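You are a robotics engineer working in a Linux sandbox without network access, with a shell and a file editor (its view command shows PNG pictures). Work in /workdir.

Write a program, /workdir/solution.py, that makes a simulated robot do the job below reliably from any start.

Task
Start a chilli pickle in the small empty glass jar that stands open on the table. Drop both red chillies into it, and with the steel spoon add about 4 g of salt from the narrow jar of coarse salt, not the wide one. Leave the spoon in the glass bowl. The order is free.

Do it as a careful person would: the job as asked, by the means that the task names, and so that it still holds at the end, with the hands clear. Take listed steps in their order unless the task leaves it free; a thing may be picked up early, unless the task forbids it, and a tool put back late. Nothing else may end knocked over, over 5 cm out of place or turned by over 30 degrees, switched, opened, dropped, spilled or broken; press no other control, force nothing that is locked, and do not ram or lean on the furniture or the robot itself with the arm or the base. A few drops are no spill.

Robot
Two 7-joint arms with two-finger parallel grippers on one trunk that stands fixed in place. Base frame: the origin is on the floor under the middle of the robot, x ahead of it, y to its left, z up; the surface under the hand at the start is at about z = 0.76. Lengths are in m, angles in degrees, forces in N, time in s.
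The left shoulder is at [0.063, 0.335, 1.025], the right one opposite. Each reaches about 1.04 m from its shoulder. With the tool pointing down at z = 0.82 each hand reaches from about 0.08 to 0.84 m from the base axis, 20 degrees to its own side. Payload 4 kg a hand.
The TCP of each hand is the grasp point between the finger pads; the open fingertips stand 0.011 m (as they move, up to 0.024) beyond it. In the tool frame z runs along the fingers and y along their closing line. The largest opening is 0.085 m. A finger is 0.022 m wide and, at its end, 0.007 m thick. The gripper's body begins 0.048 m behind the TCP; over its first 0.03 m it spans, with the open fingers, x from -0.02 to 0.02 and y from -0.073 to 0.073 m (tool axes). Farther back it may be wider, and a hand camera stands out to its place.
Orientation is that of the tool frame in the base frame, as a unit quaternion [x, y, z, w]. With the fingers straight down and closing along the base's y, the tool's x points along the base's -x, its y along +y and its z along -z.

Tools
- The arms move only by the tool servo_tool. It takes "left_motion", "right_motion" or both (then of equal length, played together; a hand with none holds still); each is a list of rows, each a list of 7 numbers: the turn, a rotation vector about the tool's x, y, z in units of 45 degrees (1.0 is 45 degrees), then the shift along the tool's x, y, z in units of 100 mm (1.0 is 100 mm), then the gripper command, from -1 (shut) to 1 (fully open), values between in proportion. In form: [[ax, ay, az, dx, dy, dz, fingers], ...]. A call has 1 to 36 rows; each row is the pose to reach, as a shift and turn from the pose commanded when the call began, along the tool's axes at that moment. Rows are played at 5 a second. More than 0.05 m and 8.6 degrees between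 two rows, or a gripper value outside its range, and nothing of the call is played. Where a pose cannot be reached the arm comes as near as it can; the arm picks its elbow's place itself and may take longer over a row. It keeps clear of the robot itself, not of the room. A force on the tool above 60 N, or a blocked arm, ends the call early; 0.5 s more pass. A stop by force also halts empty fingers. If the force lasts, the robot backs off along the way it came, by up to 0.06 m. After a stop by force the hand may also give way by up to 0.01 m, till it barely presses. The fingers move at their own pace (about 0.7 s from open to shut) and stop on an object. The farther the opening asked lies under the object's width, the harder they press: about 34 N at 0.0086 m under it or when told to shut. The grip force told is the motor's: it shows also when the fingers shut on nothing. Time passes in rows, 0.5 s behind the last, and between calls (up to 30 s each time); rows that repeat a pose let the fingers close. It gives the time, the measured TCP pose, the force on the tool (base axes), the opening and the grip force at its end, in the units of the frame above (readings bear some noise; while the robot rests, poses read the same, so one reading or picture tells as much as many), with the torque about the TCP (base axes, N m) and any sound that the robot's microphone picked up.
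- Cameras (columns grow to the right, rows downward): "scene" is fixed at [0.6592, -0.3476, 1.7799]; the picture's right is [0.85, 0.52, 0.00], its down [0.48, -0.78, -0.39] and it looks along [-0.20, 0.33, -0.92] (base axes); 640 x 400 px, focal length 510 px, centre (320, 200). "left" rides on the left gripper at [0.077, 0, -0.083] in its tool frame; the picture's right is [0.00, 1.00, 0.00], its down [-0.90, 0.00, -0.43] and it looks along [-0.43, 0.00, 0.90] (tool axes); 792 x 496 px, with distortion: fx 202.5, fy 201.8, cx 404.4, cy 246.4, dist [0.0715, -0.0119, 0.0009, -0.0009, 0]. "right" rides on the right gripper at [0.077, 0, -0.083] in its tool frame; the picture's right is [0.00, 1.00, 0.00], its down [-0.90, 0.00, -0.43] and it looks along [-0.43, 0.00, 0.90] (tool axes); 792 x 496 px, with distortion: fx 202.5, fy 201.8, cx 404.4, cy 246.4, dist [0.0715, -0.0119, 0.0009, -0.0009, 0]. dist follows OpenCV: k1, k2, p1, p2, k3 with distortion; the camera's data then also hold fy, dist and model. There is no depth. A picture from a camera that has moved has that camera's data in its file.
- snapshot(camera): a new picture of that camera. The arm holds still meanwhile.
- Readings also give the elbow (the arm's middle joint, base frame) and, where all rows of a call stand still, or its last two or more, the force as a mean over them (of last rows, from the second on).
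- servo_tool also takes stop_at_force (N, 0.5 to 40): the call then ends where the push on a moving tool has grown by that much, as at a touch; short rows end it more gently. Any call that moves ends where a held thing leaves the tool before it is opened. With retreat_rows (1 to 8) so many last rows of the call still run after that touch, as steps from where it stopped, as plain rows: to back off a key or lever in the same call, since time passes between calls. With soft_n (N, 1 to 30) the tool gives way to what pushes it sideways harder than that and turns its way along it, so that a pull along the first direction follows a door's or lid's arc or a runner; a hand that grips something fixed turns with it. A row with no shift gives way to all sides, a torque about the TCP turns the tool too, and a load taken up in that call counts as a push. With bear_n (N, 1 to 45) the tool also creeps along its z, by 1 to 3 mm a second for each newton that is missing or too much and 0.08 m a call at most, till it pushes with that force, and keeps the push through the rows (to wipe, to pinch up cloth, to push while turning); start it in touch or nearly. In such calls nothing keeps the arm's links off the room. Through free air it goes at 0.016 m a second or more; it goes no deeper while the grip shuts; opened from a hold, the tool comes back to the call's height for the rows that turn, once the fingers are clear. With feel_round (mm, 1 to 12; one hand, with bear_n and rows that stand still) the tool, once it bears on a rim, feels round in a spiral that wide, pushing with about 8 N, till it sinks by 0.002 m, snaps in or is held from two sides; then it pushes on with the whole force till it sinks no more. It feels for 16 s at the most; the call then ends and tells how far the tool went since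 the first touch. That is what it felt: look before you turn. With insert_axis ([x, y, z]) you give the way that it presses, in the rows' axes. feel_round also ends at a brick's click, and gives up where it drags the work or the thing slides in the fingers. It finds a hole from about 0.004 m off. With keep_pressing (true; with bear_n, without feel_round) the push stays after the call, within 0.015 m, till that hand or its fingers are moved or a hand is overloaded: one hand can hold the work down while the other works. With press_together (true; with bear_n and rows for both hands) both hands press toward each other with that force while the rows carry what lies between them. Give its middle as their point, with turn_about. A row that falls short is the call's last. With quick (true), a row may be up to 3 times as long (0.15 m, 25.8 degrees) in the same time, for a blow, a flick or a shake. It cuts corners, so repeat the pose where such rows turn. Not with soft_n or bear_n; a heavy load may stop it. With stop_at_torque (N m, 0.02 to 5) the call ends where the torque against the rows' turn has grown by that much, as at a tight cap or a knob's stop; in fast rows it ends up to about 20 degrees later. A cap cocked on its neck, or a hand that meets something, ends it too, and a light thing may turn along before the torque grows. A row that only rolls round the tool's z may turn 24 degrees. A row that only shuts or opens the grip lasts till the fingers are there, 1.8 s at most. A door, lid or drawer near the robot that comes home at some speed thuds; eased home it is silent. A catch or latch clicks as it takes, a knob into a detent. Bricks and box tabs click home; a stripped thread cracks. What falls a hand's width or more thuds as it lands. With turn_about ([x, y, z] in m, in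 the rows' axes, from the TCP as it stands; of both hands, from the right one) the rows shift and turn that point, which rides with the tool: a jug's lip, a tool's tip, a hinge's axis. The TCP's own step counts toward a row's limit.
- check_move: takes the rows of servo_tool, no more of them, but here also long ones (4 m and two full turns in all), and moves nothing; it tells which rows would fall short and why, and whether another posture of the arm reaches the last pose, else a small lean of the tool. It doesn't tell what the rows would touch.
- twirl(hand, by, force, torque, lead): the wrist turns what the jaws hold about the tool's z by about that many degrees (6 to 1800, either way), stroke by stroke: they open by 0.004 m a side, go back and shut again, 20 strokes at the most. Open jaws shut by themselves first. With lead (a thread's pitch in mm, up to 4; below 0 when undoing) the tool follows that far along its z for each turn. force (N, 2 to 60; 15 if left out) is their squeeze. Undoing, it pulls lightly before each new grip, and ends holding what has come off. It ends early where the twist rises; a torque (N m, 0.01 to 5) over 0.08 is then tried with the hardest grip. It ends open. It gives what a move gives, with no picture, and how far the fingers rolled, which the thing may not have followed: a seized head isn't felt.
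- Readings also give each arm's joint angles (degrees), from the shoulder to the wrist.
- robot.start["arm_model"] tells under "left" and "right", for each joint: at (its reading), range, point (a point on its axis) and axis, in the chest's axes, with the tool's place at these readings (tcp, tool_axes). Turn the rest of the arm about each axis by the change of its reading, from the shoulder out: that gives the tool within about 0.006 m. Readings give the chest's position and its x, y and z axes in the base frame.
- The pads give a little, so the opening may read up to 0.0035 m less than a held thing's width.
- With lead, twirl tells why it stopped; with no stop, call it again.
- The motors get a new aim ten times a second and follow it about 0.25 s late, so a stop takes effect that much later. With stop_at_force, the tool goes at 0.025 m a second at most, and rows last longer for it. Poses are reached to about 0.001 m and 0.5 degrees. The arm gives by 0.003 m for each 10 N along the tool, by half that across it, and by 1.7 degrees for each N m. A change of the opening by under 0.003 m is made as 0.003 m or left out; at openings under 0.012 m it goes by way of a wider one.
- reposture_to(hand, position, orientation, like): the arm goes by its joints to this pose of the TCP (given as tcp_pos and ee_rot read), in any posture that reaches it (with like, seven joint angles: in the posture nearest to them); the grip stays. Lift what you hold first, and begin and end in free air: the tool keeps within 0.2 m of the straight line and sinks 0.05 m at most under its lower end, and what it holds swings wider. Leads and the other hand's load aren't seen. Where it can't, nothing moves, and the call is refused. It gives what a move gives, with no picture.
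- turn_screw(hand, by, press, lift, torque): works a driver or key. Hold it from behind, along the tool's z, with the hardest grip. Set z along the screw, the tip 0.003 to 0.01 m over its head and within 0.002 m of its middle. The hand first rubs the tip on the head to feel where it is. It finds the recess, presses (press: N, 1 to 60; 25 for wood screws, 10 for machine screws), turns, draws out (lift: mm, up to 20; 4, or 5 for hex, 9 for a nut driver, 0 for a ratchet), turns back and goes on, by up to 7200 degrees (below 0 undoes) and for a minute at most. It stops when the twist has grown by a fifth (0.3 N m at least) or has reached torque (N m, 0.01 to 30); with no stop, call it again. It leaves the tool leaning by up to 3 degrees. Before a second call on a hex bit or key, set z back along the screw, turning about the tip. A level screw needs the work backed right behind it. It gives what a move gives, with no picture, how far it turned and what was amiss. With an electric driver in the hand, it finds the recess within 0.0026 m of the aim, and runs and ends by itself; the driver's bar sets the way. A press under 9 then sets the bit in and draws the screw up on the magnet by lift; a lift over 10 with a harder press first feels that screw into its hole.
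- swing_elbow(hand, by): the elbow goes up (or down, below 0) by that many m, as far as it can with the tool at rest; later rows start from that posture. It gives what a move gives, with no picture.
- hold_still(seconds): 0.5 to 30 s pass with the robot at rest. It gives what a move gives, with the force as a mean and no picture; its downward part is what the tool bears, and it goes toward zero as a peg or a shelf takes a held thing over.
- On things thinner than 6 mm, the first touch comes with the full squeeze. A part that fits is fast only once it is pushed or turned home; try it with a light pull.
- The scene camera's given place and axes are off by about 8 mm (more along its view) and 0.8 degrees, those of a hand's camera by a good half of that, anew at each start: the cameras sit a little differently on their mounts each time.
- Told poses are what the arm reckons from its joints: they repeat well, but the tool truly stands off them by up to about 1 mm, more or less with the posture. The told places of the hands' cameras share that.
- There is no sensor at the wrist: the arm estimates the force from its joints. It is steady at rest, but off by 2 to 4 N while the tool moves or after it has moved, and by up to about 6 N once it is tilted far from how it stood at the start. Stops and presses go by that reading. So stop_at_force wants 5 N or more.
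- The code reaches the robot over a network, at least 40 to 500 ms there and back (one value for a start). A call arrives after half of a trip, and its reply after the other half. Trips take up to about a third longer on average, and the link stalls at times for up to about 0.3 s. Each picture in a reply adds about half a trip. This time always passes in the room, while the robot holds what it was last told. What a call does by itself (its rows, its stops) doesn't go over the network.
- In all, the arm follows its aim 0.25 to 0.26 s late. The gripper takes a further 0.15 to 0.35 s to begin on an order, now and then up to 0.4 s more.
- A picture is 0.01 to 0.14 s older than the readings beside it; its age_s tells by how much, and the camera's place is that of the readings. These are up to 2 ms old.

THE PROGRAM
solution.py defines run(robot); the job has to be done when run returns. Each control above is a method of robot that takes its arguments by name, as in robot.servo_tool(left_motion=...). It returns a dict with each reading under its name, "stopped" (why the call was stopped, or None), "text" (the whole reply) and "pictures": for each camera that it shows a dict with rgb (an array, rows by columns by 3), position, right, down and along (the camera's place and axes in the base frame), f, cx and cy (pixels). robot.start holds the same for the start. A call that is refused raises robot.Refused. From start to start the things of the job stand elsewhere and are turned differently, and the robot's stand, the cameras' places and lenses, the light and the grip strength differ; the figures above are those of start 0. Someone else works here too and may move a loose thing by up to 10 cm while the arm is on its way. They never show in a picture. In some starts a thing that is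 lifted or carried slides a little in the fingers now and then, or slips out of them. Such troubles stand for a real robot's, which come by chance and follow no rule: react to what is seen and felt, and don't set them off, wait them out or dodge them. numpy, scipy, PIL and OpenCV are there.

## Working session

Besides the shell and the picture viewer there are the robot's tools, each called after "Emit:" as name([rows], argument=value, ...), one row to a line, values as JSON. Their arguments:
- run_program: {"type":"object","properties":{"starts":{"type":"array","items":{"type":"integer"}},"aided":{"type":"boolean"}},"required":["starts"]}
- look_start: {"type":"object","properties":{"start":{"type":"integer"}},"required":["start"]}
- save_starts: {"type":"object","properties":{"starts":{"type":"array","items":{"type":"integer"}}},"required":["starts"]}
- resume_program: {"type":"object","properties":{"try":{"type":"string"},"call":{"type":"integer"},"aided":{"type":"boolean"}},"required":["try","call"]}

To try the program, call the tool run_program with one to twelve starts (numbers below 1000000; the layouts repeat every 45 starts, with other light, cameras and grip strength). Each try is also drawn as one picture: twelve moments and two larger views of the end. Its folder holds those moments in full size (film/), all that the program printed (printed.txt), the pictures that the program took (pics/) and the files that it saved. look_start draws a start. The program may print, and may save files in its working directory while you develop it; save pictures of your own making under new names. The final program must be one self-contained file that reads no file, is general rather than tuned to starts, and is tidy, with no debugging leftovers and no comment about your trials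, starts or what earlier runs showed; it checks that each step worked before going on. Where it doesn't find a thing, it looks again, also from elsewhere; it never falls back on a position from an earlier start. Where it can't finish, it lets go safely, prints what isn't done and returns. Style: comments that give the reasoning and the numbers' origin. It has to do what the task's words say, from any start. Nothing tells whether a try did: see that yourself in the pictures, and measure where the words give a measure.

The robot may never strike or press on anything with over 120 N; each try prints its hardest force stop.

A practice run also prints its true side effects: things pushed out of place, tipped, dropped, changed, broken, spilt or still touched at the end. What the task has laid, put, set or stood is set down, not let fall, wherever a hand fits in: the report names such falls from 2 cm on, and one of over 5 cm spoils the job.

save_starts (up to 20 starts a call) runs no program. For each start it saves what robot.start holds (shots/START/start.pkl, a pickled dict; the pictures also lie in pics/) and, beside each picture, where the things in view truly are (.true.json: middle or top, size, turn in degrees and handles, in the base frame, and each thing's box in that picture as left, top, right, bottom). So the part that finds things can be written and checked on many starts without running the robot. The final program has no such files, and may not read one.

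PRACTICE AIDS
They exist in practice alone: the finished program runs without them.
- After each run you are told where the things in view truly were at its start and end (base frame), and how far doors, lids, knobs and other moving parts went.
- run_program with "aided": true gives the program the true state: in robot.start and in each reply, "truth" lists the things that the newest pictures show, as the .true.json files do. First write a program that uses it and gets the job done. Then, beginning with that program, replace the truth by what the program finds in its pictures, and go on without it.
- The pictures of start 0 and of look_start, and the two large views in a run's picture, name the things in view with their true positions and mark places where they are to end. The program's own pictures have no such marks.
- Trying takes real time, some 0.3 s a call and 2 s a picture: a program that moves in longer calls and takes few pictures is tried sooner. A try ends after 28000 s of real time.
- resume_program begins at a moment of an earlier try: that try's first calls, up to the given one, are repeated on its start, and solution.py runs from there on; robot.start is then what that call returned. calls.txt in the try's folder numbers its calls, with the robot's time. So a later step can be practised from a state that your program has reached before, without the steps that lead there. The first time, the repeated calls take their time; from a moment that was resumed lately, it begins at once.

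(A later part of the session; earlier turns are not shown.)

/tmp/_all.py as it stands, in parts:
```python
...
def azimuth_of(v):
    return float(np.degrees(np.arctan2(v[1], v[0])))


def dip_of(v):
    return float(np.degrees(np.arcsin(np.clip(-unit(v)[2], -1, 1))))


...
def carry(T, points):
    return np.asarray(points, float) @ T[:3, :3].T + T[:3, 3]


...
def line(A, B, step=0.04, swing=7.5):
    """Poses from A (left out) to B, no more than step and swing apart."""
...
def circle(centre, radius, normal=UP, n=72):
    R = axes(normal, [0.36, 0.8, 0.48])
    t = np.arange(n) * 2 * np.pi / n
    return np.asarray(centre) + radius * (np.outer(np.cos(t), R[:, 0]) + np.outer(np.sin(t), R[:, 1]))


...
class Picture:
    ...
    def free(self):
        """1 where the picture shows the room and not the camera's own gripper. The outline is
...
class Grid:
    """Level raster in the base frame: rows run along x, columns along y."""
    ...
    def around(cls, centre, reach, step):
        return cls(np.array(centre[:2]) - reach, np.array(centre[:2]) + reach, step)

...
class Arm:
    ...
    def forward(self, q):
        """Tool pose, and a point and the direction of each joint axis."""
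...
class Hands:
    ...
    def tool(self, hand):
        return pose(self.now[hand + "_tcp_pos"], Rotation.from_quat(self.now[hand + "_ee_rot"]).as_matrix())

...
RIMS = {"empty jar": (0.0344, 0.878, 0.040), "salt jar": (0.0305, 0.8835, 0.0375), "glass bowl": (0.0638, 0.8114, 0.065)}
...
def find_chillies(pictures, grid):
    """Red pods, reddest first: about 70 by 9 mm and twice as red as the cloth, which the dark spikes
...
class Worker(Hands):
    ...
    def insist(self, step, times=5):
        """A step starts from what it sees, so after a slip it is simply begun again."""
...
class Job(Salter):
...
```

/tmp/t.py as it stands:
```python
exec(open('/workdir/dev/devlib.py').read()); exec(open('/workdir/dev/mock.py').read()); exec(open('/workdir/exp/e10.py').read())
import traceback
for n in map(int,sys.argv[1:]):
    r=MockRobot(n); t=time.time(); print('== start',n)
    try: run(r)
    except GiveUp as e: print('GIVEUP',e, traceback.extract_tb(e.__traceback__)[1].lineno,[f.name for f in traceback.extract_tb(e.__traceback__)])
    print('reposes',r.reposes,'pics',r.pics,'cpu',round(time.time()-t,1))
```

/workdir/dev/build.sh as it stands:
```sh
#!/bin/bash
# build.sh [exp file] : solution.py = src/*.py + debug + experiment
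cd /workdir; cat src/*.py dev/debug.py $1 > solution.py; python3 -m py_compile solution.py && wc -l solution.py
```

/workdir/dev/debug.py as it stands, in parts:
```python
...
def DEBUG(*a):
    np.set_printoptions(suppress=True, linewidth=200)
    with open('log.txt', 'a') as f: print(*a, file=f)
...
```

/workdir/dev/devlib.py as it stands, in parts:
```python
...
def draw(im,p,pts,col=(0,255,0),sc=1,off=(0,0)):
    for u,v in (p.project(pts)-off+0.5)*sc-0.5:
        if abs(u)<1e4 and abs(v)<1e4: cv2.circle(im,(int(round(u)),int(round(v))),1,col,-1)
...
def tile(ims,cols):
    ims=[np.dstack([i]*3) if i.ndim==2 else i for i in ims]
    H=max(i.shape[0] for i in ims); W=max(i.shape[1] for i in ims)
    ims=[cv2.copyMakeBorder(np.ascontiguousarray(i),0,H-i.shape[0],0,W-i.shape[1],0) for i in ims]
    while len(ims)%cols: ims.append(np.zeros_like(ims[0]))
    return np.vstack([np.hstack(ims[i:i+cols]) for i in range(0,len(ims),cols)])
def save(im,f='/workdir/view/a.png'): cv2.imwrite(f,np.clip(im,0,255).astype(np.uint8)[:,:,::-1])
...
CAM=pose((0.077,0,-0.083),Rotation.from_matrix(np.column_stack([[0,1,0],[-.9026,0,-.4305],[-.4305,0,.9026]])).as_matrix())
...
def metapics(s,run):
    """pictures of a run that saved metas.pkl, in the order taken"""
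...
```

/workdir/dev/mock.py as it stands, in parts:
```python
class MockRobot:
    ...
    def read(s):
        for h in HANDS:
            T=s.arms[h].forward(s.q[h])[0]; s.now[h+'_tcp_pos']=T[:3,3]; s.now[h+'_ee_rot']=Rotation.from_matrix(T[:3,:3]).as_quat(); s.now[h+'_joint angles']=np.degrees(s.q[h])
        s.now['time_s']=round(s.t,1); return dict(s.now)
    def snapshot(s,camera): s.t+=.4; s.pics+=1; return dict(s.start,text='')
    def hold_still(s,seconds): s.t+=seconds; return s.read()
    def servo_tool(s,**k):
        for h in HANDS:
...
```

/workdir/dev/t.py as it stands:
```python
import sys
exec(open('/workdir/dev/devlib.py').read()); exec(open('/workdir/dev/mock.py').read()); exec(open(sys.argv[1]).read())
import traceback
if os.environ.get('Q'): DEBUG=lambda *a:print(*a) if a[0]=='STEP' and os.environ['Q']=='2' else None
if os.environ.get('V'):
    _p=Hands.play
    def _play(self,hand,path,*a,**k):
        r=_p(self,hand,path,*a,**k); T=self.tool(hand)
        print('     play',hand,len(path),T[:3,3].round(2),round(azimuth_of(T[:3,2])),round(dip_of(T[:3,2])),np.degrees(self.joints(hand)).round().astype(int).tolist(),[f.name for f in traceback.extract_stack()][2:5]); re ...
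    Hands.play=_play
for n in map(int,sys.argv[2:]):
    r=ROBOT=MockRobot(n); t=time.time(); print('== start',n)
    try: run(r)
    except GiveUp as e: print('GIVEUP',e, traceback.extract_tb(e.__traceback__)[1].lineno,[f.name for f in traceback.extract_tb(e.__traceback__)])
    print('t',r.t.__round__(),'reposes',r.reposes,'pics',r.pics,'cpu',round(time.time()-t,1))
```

```bash
cd /workdir && python3 - <<'E'
s=open('dev/mock.py').read()
s=s.replace("def snapshot(s,camera): s.t+=.4; s.pics+=1; return dict(s.start,text='')",
"""def snapshot(s,camera):
        s.t+=.4; s.pics+=1; d=dict(s.start['pictures'][camera]); C=s.arms[camera].forward(s.q[camera])[0]@CAM
        d.update(position=C[:3,3],right=C[:3,0],down=C[:3,1],along=C[:3,2]); return dict(pictures={camera:d},text='')""")
open('dev/mock.py','w').write(s)
E
nproc; time (for i in 0 1 2 3; do Q=1 OMP_NUM_THREADS=1 python3 dev/t.py exp/none.py $(seq $i 4 29) > /tmp/mock$i.txt 2>&1 & done; wait); cat /tmp/mock?.txt
```

```text
2
== start 0
In the jar: about 4.0 g of salt and 2 red chillies.
t 237 reposes 0 pics 38 cpu 10.8
== start 4
In the jar: about 4.0 g of salt and 2 red chillies.
t 238 reposes 0 pics 38 cpu 11.4
== start 8
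In the jar: about 4.0 g of salt and 2 red chillies.
t 236 reposes 0 pics 38 cpu 10.7
== start 12
In the jar: about 4.0 g of salt and 2 red chillies.
t 232 reposes 0 pics 38 cpu 10.1
== start 16
Not done: add the salt (the left hand has no clear way to the place).
Not done: drop both red chillies in (no further red chilli is to be seen).
In the jar: about 0.0 g of salt and 0 red chillies.
t 53 reposes 0 pics 14 cpu 3.1
== start 20
In the jar: about 4.0 g of salt and 2 red chillies.
t 231 reposes 0 pics 38 cpu 10.0
== start 24
In the jar: about 4.0 g of salt and 2 red chillies.
t 230 reposes 0 pics 38 cpu 10.2
== start 28
In the jar: about 4.0 g of salt and 2 red chillies.
t 230 reposes 1 pics 38 cpu 8.9
== start 1
In the jar: about 4.0 g of salt and 2 red chillies.
t 230 reposes 0 pics 38 cpu 11.3
== start 5
In the jar: about 4.0 g of salt and 2 red chillies.
t 223 reposes 0 pics 38 cpu 12.1
== start 9
In the jar: about 4.0 g of salt and 2 red chillies.
t 224 reposes 0 pics 38 cpu 11.5
== start 13
In the jar: about 4.0 g of salt and 2 red chillies.
t 234 reposes 0 pics 38 cpu 10.1
== start 17
In the jar: about 4.0 g of salt and 2 red chillies.
t 235 reposes 0 pics 38 cpu 10.4
== start 21
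In the jar: about 4.0 g of salt and 2 red chillies.
t 229 reposes 0 pics 38 cpu 10.2
== start 25
Not done: add the salt (the left hand has no clear way to the place).
Not done: drop both red chillies in (1 lie out of reach).
In the jar: about 0.0 g of salt and 0 red chillies.
t 27 reposes 0 pics 4 cpu 2.1
== start 29
In the jar: about 4.0 g of salt and 2 red chillies.
t 231 reposes 0 pics 38 cpu 8.2
== start 2
In the jar: about 4.0 g of salt and 2 red chillies.
t 235 reposes 1 pics 38 cpu 8.8
== start 6
In the jar: about 4.0 g of salt and 2 red chillies.
t 235 reposes 0 pics 38 cpu 12.2
== start 10
In the jar: about 4.0 g of salt and 2 red chillies.
t 230 reposes 0 pics 38 cpu 9.5
== start 14
In the jar: about 4.0 g of salt and 2 red chillies.
t 234 reposes 1 pics 38 cpu 9.8
== start 18
Not done: add the salt (the spoon could not be taken).
In the jar: about 0.0 g of salt and 2 red chillies.
t 192 reposes 0 pics 19 cpu 13.9
== start 22
In the jar: about 4.0 g of salt and 2 red chillies.
t 237 reposes 0 pics 38 cpu 10.1
== start 26
In the jar: about 4.0 g of salt and 2 red chillies.
t 238 reposes 0 pics 38 cpu 9.5
== start 3
In the jar: about 4.0 g of salt and 2 red chillies.
t 233 reposes 1 pics 38 cpu 12.6
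== start 7
In the jar: about 4.0 g of salt and 2 red chillies.
t 233 reposes 1 pics 38 cpu 12.2
== start 11
In the jar: about 4.0 g of salt and 2 red chillies.
t 234 reposes 0 pics 38 cpu 10.4
== start 15
In the jar: about 4.0 g of salt and 2 red chillies.
t 236 reposes 0 pics 38 cpu 9.9
== start 19
In the jar: about 4.0 g of salt and 2 red chillies.
t 227 reposes 0 pics 38 cpu 10.1
== start 23
In the jar: about 4.0 g of salt and 2 red chillies.
t 229 reposes 0 pics 38 cpu 9.9
== start 27
In the jar: about 4.0 g of salt and 2 red chillies.
t 234 reposes 0 pics 38 cpu 9.4
real	1m16.683s
user	2m29.830s
sys	0m1.503s
```

```bash
cd /workdir && cat > exp/chilli.py <<'E'

def run(robot):
    job = Job(robot)
    for text, step in (("look", job.look_around), ("chillies", job.add_chillies), ("clear", job.let_go)):
        try:
            job.insist(step)
        except (GiveUp, robot.Refused) as reason:
            print("Not done: %s (%s)." % (text, reason))
        DEBUG('STEP', text, job.now['time_s'])
    print("In the jar: about %.1f g of salt and %d red chillies." % (job.salt, job.pods_in))
E
dev/build.sh exp/chilli.py; Q=2 python3 dev/t.py exp/chilli.py 1
```

```text
1816 solution.py
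== start 1
STEP look 16.2
STEP chillies 71.2
STEP clear 75.4
In the jar: about 0.0 g of salt and 2 red chillies.
t 75 reposes 0 pics 12 cpu 2.3
```

Emit:
run_program(starts=[0,2,10,18], aided=true)

```text
start 0: the program ran to its end; ended at 87 s after 51 calls; force stops 0; side effects: none; picture: runs/013_start0/film.png
truly, at the start (base frame, m): chilli middle [0.407, -0.336, 0.763], turned -3.0 degrees; empty jar middle [0.629, -0.146, 0.819], turned -7.0 degrees; chilli middle [0.33, -0.187, 0.764], turned 115.0 degrees; spoon middle [0.683, 0.11, 0.8], turned 13.0 degrees; salt jar middle [0.82, 0.041, 0.821], turned 2.0 degrees; glass bowl middle [0.638, 0.108, 0.787], turned -90.0 degrees; candle middle [0.49, 0.115, 0.782], turned -90.0 degrees; ginger slice middle [0.504, -0.003, 0.773], turned -170.0 degrees; ginger slice middle [0.502, -0.002, 0.768], turned -90.0 degrees; chilli middle [0.509, -0.253, 0.764], turned -90.0 degrees; ginger slice middle [0.499, -0.031, 0.768], turned -20.0 degrees; chilli middle [0.509, -0.323, 0.763], turned -95.0 degrees; white saucer middle [0.515, -0.02, 0.769], turned -90.0 degrees; ginger slice middle [0.533, -0.01, 0.768], turned 120.0 degrees; turmeric slice middle [0.497, -0.164, 0.767], turned 50.0 degrees; turmeric slice middle [0.519, -0.147, 0.773], turned -170.0 degrees
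truly, at the end (base frame, m): chilli middle [0.445, -0.015, 0.763], turned 21.0 degrees; empty jar middle [0.629, -0.146, 0.819], turned -7.0 degrees; chilli middle [0.33, -0.187, 0.764], turned 115.0 degrees; spoon middle [0.683, 0.11, 0.8], turned 13.0 degrees; salt jar middle [0.82, 0.041, 0.821], turned 2.0 degrees; glass bowl middle [0.638, 0.108, 0.787], turned -90.0 degrees; lemon wedge middle [0.521, 0.331, 0.77], turned -85.0 degrees; lemon wedge middle [0.552, 0.331, 0.771], turned -88.0 degrees; lemon wedge middle [0.522, 0.377, 0.77], turned -98.0 degrees; lemon wedge middle [0.553, 0.38, 0.771], turned -91.0 degrees; lemon wedge middle [0.582, 0.331, 0.77], turned -100.0 degrees; steel plate middle [0.54, 0.355, 0.77], turned -90.0 degrees; lemon wedge middle [0.581, 0.38, 0.77], turned -83.0 degrees; chilli middle [0.509, -0.253, 0.764], turned -90.0 degrees; chilli middle [0.509, -0.323, 0.763], turned -95.0 degrees; turmeric slice middle [0.526, -0.172, 0.769], turned -20.0 degrees
Not done: chillies (the empty jar does not stay in its place).
In the jar: about 0.0 g of salt and 0 red chillies.

start 2: the program ran to its end; ended at 96 s after 49 calls; force stops 0; side effects: none; picture: runs/013_start2/film.png
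truly, at the start (base frame, m): chilli middle [0.373, -0.046, 0.763], turned -18.0 degrees; empty jar middle [0.686, -0.063, 0.819], turned 106.0 degrees; chilli middle [0.266, -0.33, 0.764], turned -121.0 degrees; spoon middle [0.683, 0.11, 0.8], turned 13.0 degrees; salt jar middle [0.926, 0.122, 0.821], turned 40.0 degrees; glass bowl middle [0.638, 0.108, 0.787], turned -90.0 degrees; candle middle [0.49, 0.115, 0.782], turned -90.0 degrees; turmeric slice middle [0.519, -0.147, 0.773], turned -170.0 degrees; turmeric slice middle [0.497, -0.164, 0.767], turned 50.0 degrees; turmeric slice middle [0.502, -0.13, 0.768], turned 120.0 degrees; turmeric slice middle [0.517, -0.15, 0.768], turned -90.0 degrees; ginger slice middle [0.504, -0.002, 0.773], turned -170.0 degrees; blue saucer middle [0.515, -0.155, 0.769], turned -90.0 degrees; turmeric slice middle [0.526, -0.172, 0.769], turned -20.0 degrees; ginger slice middle [0.502, -0.002, 0.768], turned -90.0 degrees; chilli middle [0.509, -0.253, 0.764], turned -90.0 degrees
truly, at the end (base frame, m): chilli middle [0.404, -0.036, 0.763], turned 40.0 degrees; empty jar middle [0.686, -0.063, 0.819], turned 106.0 degrees; chilli middle [0.266, -0.33, 0.764], turned -121.0 degrees; spoon middle [0.683, 0.11, 0.8], turned 13.0 degrees; salt jar middle [0.926, 0.122, 0.821], turned 40.0 degrees; glass bowl middle [0.638, 0.108, 0.787], turned -90.0 degrees; lemon wedge middle [0.521, 0.332, 0.77], turned -85.0 degrees; lemon wedge middle [0.552, 0.331, 0.771], turned -88.0 degrees; lemon wedge middle [0.522, 0.377, 0.77], turned -98.0 degrees; lemon wedge middle [0.553, 0.38, 0.771], turned -91.0 degrees; lemon wedge middle [0.582, 0.332, 0.77], turned -100.0 degrees; steel plate middle [0.54, 0.355, 0.77],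 turned -90.0 degrees; lemon wedge middle [0.581, 0.38, 0.77], turned -83.0 degrees; chilli middle [0.509, -0.253, 0.764], turned -90.0 degrees; chilli middle [0.509, -0.323, 0.763], turned -95.0 degrees; turmeric slice middle [0.526, -0.172, 0.769], turned -20.0 degrees
Not done: chillies (the empty jar does not stay in its place).
In the jar: about 0.0 g of salt and 0 red chillies.

start 10: the program ran to its end; ended at 85 s after 49 calls; force stops 0; side effects: none; picture: runs/013_start10/film.png
truly, at the start (base frame, m): chilli middle [0.347, -0.091, 0.763], turned -120.0 degrees; empty jar middle [0.638, -0.052, 0.819], turned 21.0 degrees; chilli middle [0.331, -0.254, 0.764], turned 32.0 degrees; spoon middle [0.683, 0.16, 0.8], turned 13.0 degrees; salt jar middle [0.939, 0.022, 0.821], turned 110.0 degrees; glass bowl middle [0.638, 0.158, 0.787], turned -90.0 degrees; candle middle [0.49, 0.165, 0.782], turned -90.0 degrees; ginger slice middle [0.504, 0.047, 0.773], turned -170.0 degrees; ginger slice middle [0.502, 0.048, 0.768], turned -90.0 degrees; ginger slice middle [0.499, 0.019, 0.768], turned -20.0 degrees; white saucer middle [0.515, 0.03, 0.769], turned -90.0 degrees; ginger slice middle [0.533, 0.04, 0.768], turned 120.0 degrees; ginger slice middle [0.527, 0.009, 0.767], turned 50.0 degrees
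truly, at the end (base frame, m): chilli middle [0.385, -0.008, 0.763], turned -119.0 degrees; empty jar middle [0.638, -0.052, 0.819], turned 21.0 degrees; chilli middle [0.331, -0.254, 0.764], turned 32.0 degrees; spoon middle [0.683, 0.16, 0.8], turned 13.0 degrees; salt jar middle [0.939, 0.022, 0.821], turned 110.0 degrees; glass bowl middle [0.638, 0.158, 0.787], turned -90.0 degrees; lemon wedge middle [0.521, 0.381, 0.77], turned -85.0 degrees; lemon wedge middle [0.552, 0.381, 0.771], turned -88.0 degrees; lemon wedge middle [0.582, 0.381, 0.77], turned -100.0 degrees; lemon wedge middle [0.522, 0.427, 0.77], turned -98.0 degrees; chilli middle [0.509, -0.273, 0.763], turned -95.0 degrees; lemon wedge middle [0.553, 0.43, 0.771], turned -91.0 degrees; steel plate middle [0.54, 0.405, 0.77], turned -90.0 degrees; chilli middle [0.508, -0.335, 0.763], turned -89.0 degrees; lemon wedge middle [0.581, 0.43, 0.77], turned -83.0 degrees; chilli middle [0.509, -0.203, 0.764], turned -90.0 degrees
Not done: chillies (the empty jar does not stay in its place).
In the jar: about 0.0 g of salt and 0 red chillies.

start 18: the program ran to its end; ended at 98 s after 60 calls; force stops 0; side effects: none; picture: runs/013_start18/film.png
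truly, at the start (base frame, m): chilli middle [0.618, -0.205, 0.763], turned -62.0 degrees; empty jar middle [0.996, 0.13, 0.819], turned -10.0 degrees; chilli middle [0.835, -0.459, 0.764], turned 97.0 degrees; spoon middle [0.794, 0.172, 0.8], turned 58.0 degrees; salt jar middle [1.008, 0.481, 0.821], turned 98.0 degrees; glass bowl middle [0.764, 0.139, 0.787], turned -45.0 degrees; lemon wedge middle [0.491, 0.247, 0.77], turned -53.0 degrees; lemon wedge middle [0.523, 0.214, 0.77], turned -40.0 degrees; lemon wedge middle [0.511, 0.271, 0.771], turned -46.0 degrees; lemon wedge middle [0.545, 0.236, 0.771], turned -43.0 degrees; steel plate middle [0.52, 0.244, 0.77], turned -45.0 degrees; lemon wedge middle [0.531, 0.291, 0.77], turned -38.0 degrees; lemon wedge middle [0.566, 0.257, 0.77], turned -55.0 degrees
truly, at the end (base frame, m): chilli middle [0.618, -0.205, 0.763], turned -62.0 degrees; empty jar middle [0.996, 0.13, 0.819], turned -10.0 degrees; chilli middle [0.449, 0.005, 0.764], turned 120.0 degrees; spoon middle [0.794, 0.172, 0.8], turned 58.0 degrees; salt jar middle [1.008, 0.481, 0.821], turned 98.0 degrees; glass bowl middle [0.764, 0.139, 0.787], turned -45.0 degrees; lemon wedge middle [0.531, 0.291, 0.77], turned -38.0 degrees; lemon wedge middle [0.511, 0.271, 0.771], turned -46.0 degrees; lemon wedge middle [0.566, 0.257, 0.77], turned -55.0 degrees; lemon wedge middle [0.491, 0.247, 0.77], turned -53.0 degrees; lemon wedge middle [0.545, 0.236, 0.771], turned -43.0 degrees; steel plate middle [0.52, 0.244, 0.77], turned -45.0 degrees; lemon wedge middle [0.523, 0.214, 0.77], turned -40.0 degrees; clay cup middle [0.615, 0.41, 0.78], turned -45.0 degrees; steel bowl middle [0.696, 0.478, 0.815], turned -45.0 degrees; ginger slice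 middle [0.764, -0.058, 0.768], turned 25.0 degrees
Not done: chillies (the empty jar does not stay in its place).
In the jar: about 0.0 g of salt and 0 red chillies.
```

```bash
cd /workdir; cat runs/013_start0/log.txt | cut -c1-220; tail -40 runs/013_start18/log.txt | cut -c1-200
```

```text
      pic 0 left 0.0  ['__init__', '__init__', '__init__']
      pic 1 right 0.0  ['__init__', '__init__', '__init__']
      pic 2 left 5.0  ['look_from', 'survey', 'look_around']
      pic 3 right 10.6  ['look_from', 'survey', 'look_around']
      pic 4 right 12.8  ['look_from', 'survey', 'look_around']
      pic 5 left 15.3  ['look_from', 'survey', 'look_around']
salt jar [0.8204 0.0399 0.8835] 0.51
glass bowl [0.6388 0.1067 0.8114] 0.55
empty jar [ 0.6291 -0.1466  0.878 ] 0.55
   cand [ 0.326 -0.192  0.766] len 0.065 w 0.0104 str 2.57
   cand [ 0.407 -0.329  0.766] len 0.069 w 0.0116 str 2.42
   spoon [ 5.8487  7.11    0.0583 23.4174 -0.0005] 0.48
STEP look 15.3
   pinch plans [(np.float64(0.0), 'left'), (np.float64(0.9), 'right')]
      pic 6 left 33.3 pod ['view', 'pick_chilli', 'add_chillies']
   pod [ 0.3267 -0.1932  0.7645] [] (0.0, (1, 0, 0)) [[0.407, -0.336, 0.763], [0.33, -0.187, 0.764], [0.509, -0.253, 0.764], [0.509, -0.323, 0.763]]
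   pinch plans [(np.float64(8.5), 'left'), (np.float64(0.7), 'right')]
      pic 7 right 40.5 pod ['view', 'pick_chilli', 'add_chillies']
   cand [ 0.33  -0.192  0.766] len 0.069 w 0.0091 str 2.97
   cand [ 0.409 -0.334  0.766] len 0.069 w 0.0092 str 2.34
   pod [ 0.4078 -0.3287  0.7645] [array([ 0.3306, -0.1932,  0.7645]), array([ 0.4093, -0.3334,  0.7645])] (0.0, (1, 0, 0)) [[0.407, -0.336, 0.763], [0.33, -0.187, 0.764], [0.509, -0.323, 0.763], [0.508, -0.385, 0.763], [
   grasp right chilli 0.0092 34.0 [0.1, 0.5, -0.5] 44.9
      pic 8 right 52.1  ['view', 'still_there', 'come_to']
   check empty jar [ 0.6258 -0.1362  0.878 ] [-0.0033  0.0104  0.    ] 0.08 [[0.629, -0.146, 0.819]]
      pic 9 right 53.6  ['view', 'find_again', 'come_to']
   again empty jar [ 0.6292 -0.1469  0.878 ] 0.56 [[0.629, -0.146, 0.819]]
      pic 10 right 56.2  ['view', 'find_again', 'come_to']
   again empty jar [ 0.6286 -0.1464  0.878 ] 0.49 [[0.629, -0.146, 0.819]]
      pic 11 right 57.5  ['view', 'still_there', 'come_to']
   check empty jar [ 0.6258 -0.136   0.878 ] [-0.0028  0.0104  0.    ] 0.08 [[0.629, -0.146, 0.819]]
      pic 12 right 59.8  ['view', 'find_again', 'come_to']
   again empty jar [ 0.6287 -0.147   0.878 ] 0.57 [[0.629, -0.146, 0.819]]
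      pic 13 right 61.9  ['view', 'find_again', 'come_to']
   again empty jar [ 0.6283 -0.1464  0.878 ] 0.51 [[0.629, -0.146, 0.819]]
      pic 14 right 63.2  ['view', 'still_there', 'come_to']
   check empty jar [ 0.626 -0.135  0.878] [-0.0023  0.0115  0.    ] 0.07 [[0.629, -0.146, 0.819]]
      pic 15 right 64.7  ['view', 'find_again', 'come_to']
   again empty jar [ 0.6287 -0.147   0.878 ] 0.55 [[0.629, -0.146, 0.819]]
      pic 16 right 66.6  ['view', 'find_again', 'come_to']
   again empty jar [ 0.6283 -0.1464  0.878 ] 0.51 [[0.629, -0.146, 0.819]]
      pic 17 right 67.9  ['view', 'still_there', 'come_to']
   check empty jar [ 0.6263 -0.1352  0.878 ] [-0.002   0.0112  0.    ] 0.08 [[0.629, -0.146, 0.819]]
      pic 18 right 69.4  ['view', 'find_again', 'come_to']
   again empty jar [ 0.6287 -0.1467  0.878 ] 0.53 [[0.629, -0.146, 0.819]]
      pic 19 right 71.3  ['view', 'find_again', 'come_to']
   again empty jar [ 0.6283 -0.1463  0.878 ] 0.5 [[0.629, -0.146, 0.819]]
STEP chillies 71.3
STEP clear 86.5
   pod [ 0.6185 -0.2066  0.7645] [] (0.0, (1, 0, 0)) [[0.618, -0.205, 0.763], [0.835, -0.459, 0.764]]
   pinch plans [(np.float64(9.0), 'right')]
      pic 7 right 34.5 pod ['view', 'pick_chilli', 'add_chillies']
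   cand [ 0.834 -0.463  0.766] len 0.070 w 0.0115 str 2.98
   pod [ 0.8334 -0.4645  0.7645] [array([ 0.8339, -0.4642,  0.7645])] (7.5, (1, 15, 0)) [[0.618, -0.205, 0.763], [0.835, -0.459, 0.764], [1.021, -0.301, 0.763], [0.977, -0.257, 0.763]]
   grasp right chilli 0.0093 23.4 [-1.8, -2.2, 2.7] 39.3
      pic 8 right 46.7  ['view', 'still_there', 'come_to']
   check empty jar [0.9435 0.077  0.878 ] [-0.0524 -0.0524  0.    ] 0.0 [[0.996, 0.13, 0.819]]
      pic 9 right 48.5  ['view', 'find_again', 'come_to']
   again empty jar [1.1035 0.0371 0.878 ] 0.22 [[0.996, 0.13, 0.819]]
      pic 10 right 50.6  ['view', 'find_again', 'come_to']
   again empty jar [1.0192 0.1093 0.878 ] 0.17 [[0.996, 0.13, 0.819]]
      pic 11 right 53.4  ['view', 'find_again', 'come_to']
   again empty jar [0.9949 0.1299 0.878 ] 0.39 [[0.996, 0.13, 0.819]]
      pic 12 right 55.6  ['view', 'still_there', 'come_to']
   check empty jar [0.9425 0.0775 0.878 ] [-0.0524 -0.0524  0.    ] 0.0 [[0.996, 0.13, 0.819]]
      pic 13 right 57.4  ['view', 'find_again', 'come_to']
   again empty jar [1.0988 0.0336 0.878 ] 0.2 [[0.996, 0.13, 0.819]]
      pic 14 right 59.5  ['view', 'find_again', 'come_to']
   again empty jar [1.0264 0.015  0.878 ] 0.18 [[0.996, 0.13, 0.819]]
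      pic 15 right 62.3  ['view', 'find_again', 'come_to']
   again empty jar [0.9956 0.1297 0.878 ] 0.44 [[0.996, 0.13, 0.819]]
      pic 16 right 64.4  ['view', 'still_there', 'come_to']
   check empty jar [0.9432 0.0773 0.878 ] [-0.0524 -0.0524  0.    ] 0.0 [[0.996, 0.13, 0.819]]
      pic 17 right 66.2  ['view', 'find_again', 'come_to']
   again empty jar [1.1109 0.0454 0.878 ] 0.19 [[0.996, 0.13, 0.819]]
      pic 18 right 68.2  ['view', 'find_again', 'come_to']
   again empty jar [1.0275 0.1054 0.878 ] 0.16 [[0.996, 0.13, 0.819]]
      pic 19 right 71.0  ['view', 'find_again', 'come_to']
   again empty jar [0.9956 0.1291 0.878 ] 0.47 [[0.996, 0.13, 0.819]]
      pic 20 right 73.0  ['view', 'still_there', 'come_to']
   check empty jar [0.9432 0.0767 0.878 ] [-0.0524 -0.0524  0.    ] 0.0 [[0.996, 0.13, 0.819]]
      pic 21 right 74.8  ['view', 'find_again', 'come_to']
   again empty jar [1.0861 0.0585 0.878 ] 0.21 [[0.996, 0.13, 0.819]]
      pic 22 right 76.8  ['view', 'find_again', 'come_to']
   again empty jar [1.0177 0.1141 0.878 ] 0.17 [[0.996, 0.13, 0.819]]
      pic 23 right 80.2  ['view', 'find_again', 'come_to']
   again empty jar [0.9956 0.1289 0.878 ] 0.44 [[0.996, 0.13, 0.819]]
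STEP chillies 80.2
STEP clear 97.8
```

View /workdir/runs/013_start0/film.png

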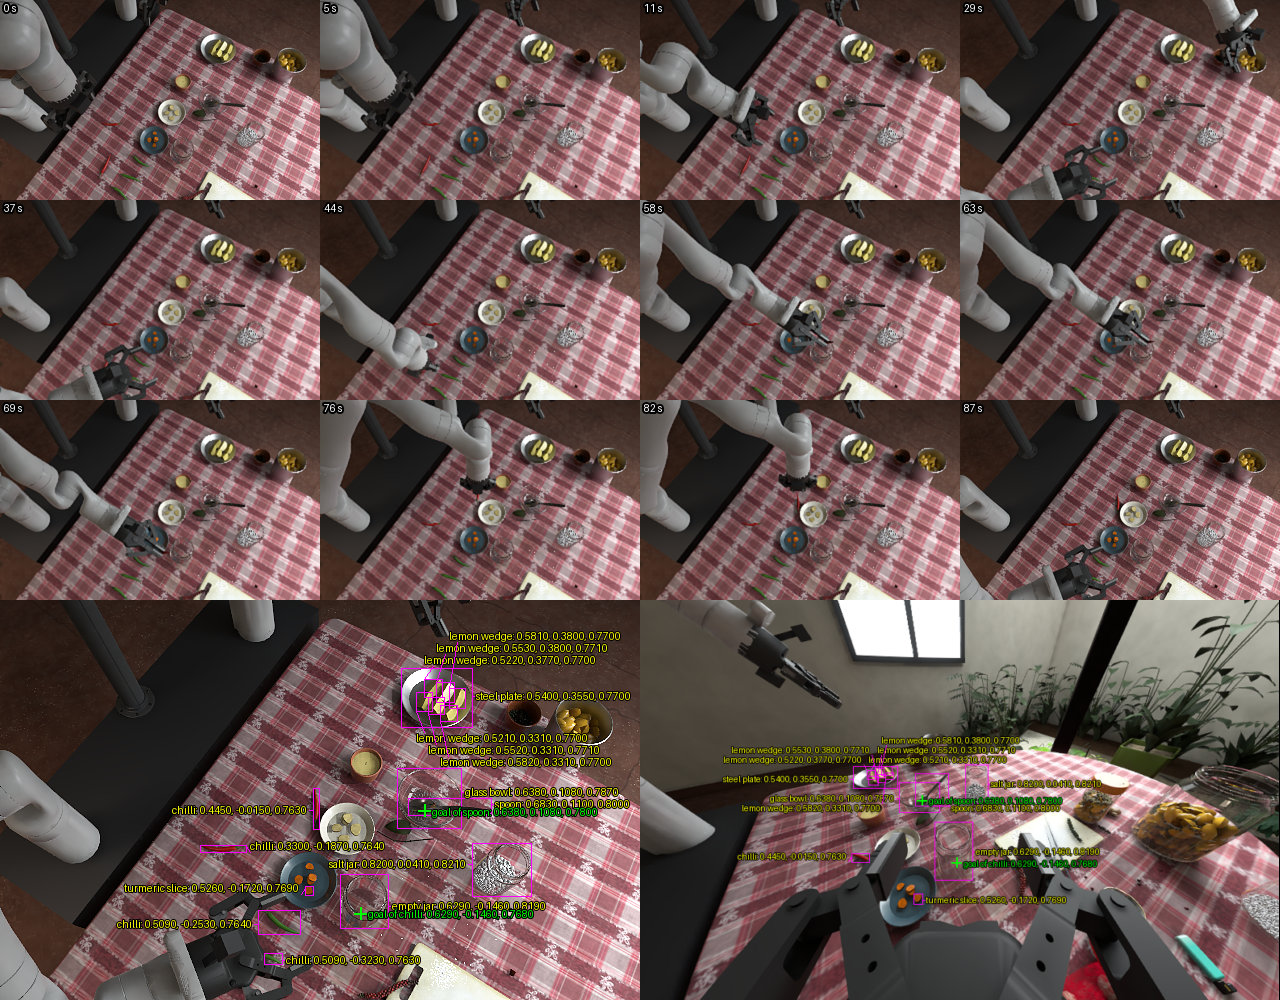

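```bash
cd /workdir && cat > /tmp/a.py <<'E'
exec(open('/workdir/dev/devlib.py').read())
ims=[]
for s,k in ((0,6),(0,8),(18,6),(18,8),(2,8),(10,8)):
    P=metapics(s,'013'); p=P[k]; im=p.rgb.copy()
    p.cover=[(*carry(p.tool,b[:3]),b[3]) for b in p.m['load'][p.name]]
    im=(im*(0.6+0.4*p.free()[...,None])).astype(np.uint8)
    draw(im,p,circle(p.m['places']['empty jar'],RIMS['empty jar'][0],n=24))
    print(s,k,p.name,p.tool[:3,3].round(3),round(dip_of(p.tool[:3,2])),round(azimuth_of(p.tool[:3,2])))
    ims.append(im)
save(tile(ims,2))
E
python3 /tmp/a.py
```

```text
0 6 left [ 0.327 -0.194  0.895] 90 57
0 8 right [ 0.613 -0.147  0.968] 25 3
18 6 right [ 0.618 -0.207  0.895] 90 19
18 8 right [0.978 0.12  0.972] 5 26
2 8 left [ 0.593 -0.087  0.993] 25 -33
10 8 left [ 0.543 -0.074  0.992] 25 -34
```

View /workdir/view/a.png

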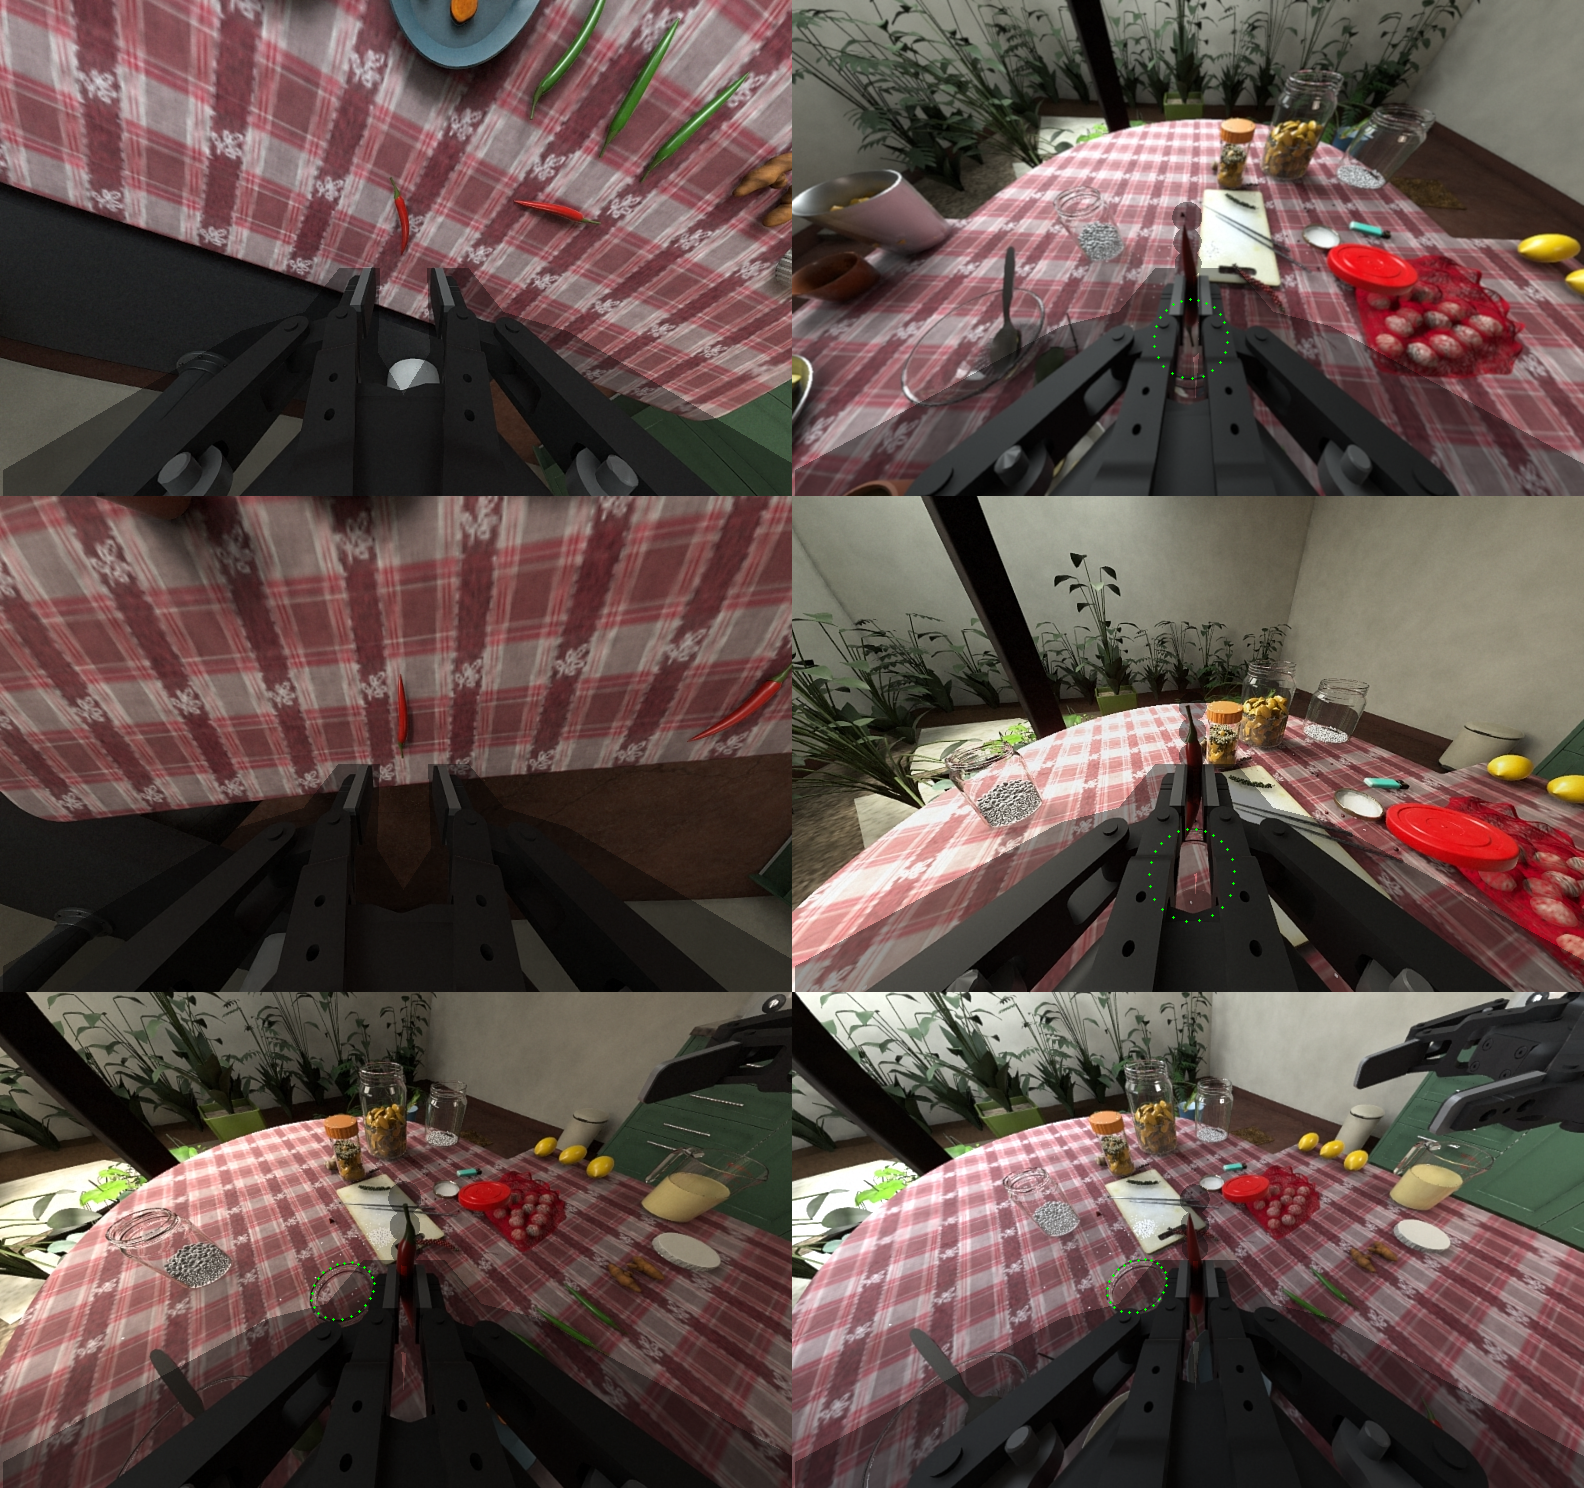

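```bash
cd /workdir && cat > /tmp/a.py <<'E'
exec(open('/workdir/dev/devlib.py').read())
for s,k in ((0,6),(18,6)):
    p=metapics(s,'013')[k]; x,y,_=p.m['places']['empty jar']
    g=Grid.around(p.tool[:3,3],0.17,0.001)
    print(len(find_chillies([p],g)), p.free().mean())
    p.cover=[(x,y,z,0.046) for z in (0.78,0.81,0.84)]
    print(len(find_chillies([p],g)), p.free().mean())
ims=[]
for s,k in ((0,2),(18,6),(10,8),(18,8)):
    p=metapics(s,'013')[k]; print(p.opening)
    im=(255*(p.rgb/255.)**0.5).astype(np.uint8)[240:,:]
    im=cv2.resize(im,None,fx=2,fy=2)
    cx=p.centre[0]
    for u in range(-400,401,50): cv2.line(im,(int(2*(cx+u)),0),(int(2*(cx+u)),600),(0,255,0) if u%100==0 else (0,120,0),1); 
    for v in range(250,500,50): cv2.line(im,(0,2*(v-240)),(1600,2*(v-240)),(0,255,0),1); cv2.putText(im,str(v),(5,2*(v-240)-2),0,0.5,(255,255,0))
    ims.append(im)
save(tile(ims,1))
E
python3 /tmp/a.py
```

```text
   cand [ 0.328 -0.192  0.766] len 0.068 w 0.0093 str 2.89
   cand [ 0.407 -0.329  0.766] len 0.075 w 0.0098 str 2.80
2 0.7308264092538286
0 0.0
   cand [ 0.622 -0.204  0.766] len 0.070 w 0.0104 str 3.23
1 0.7307805881394591
0 0.03630050505050505
0.0851
0.0369
0.0091
0.0093
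```

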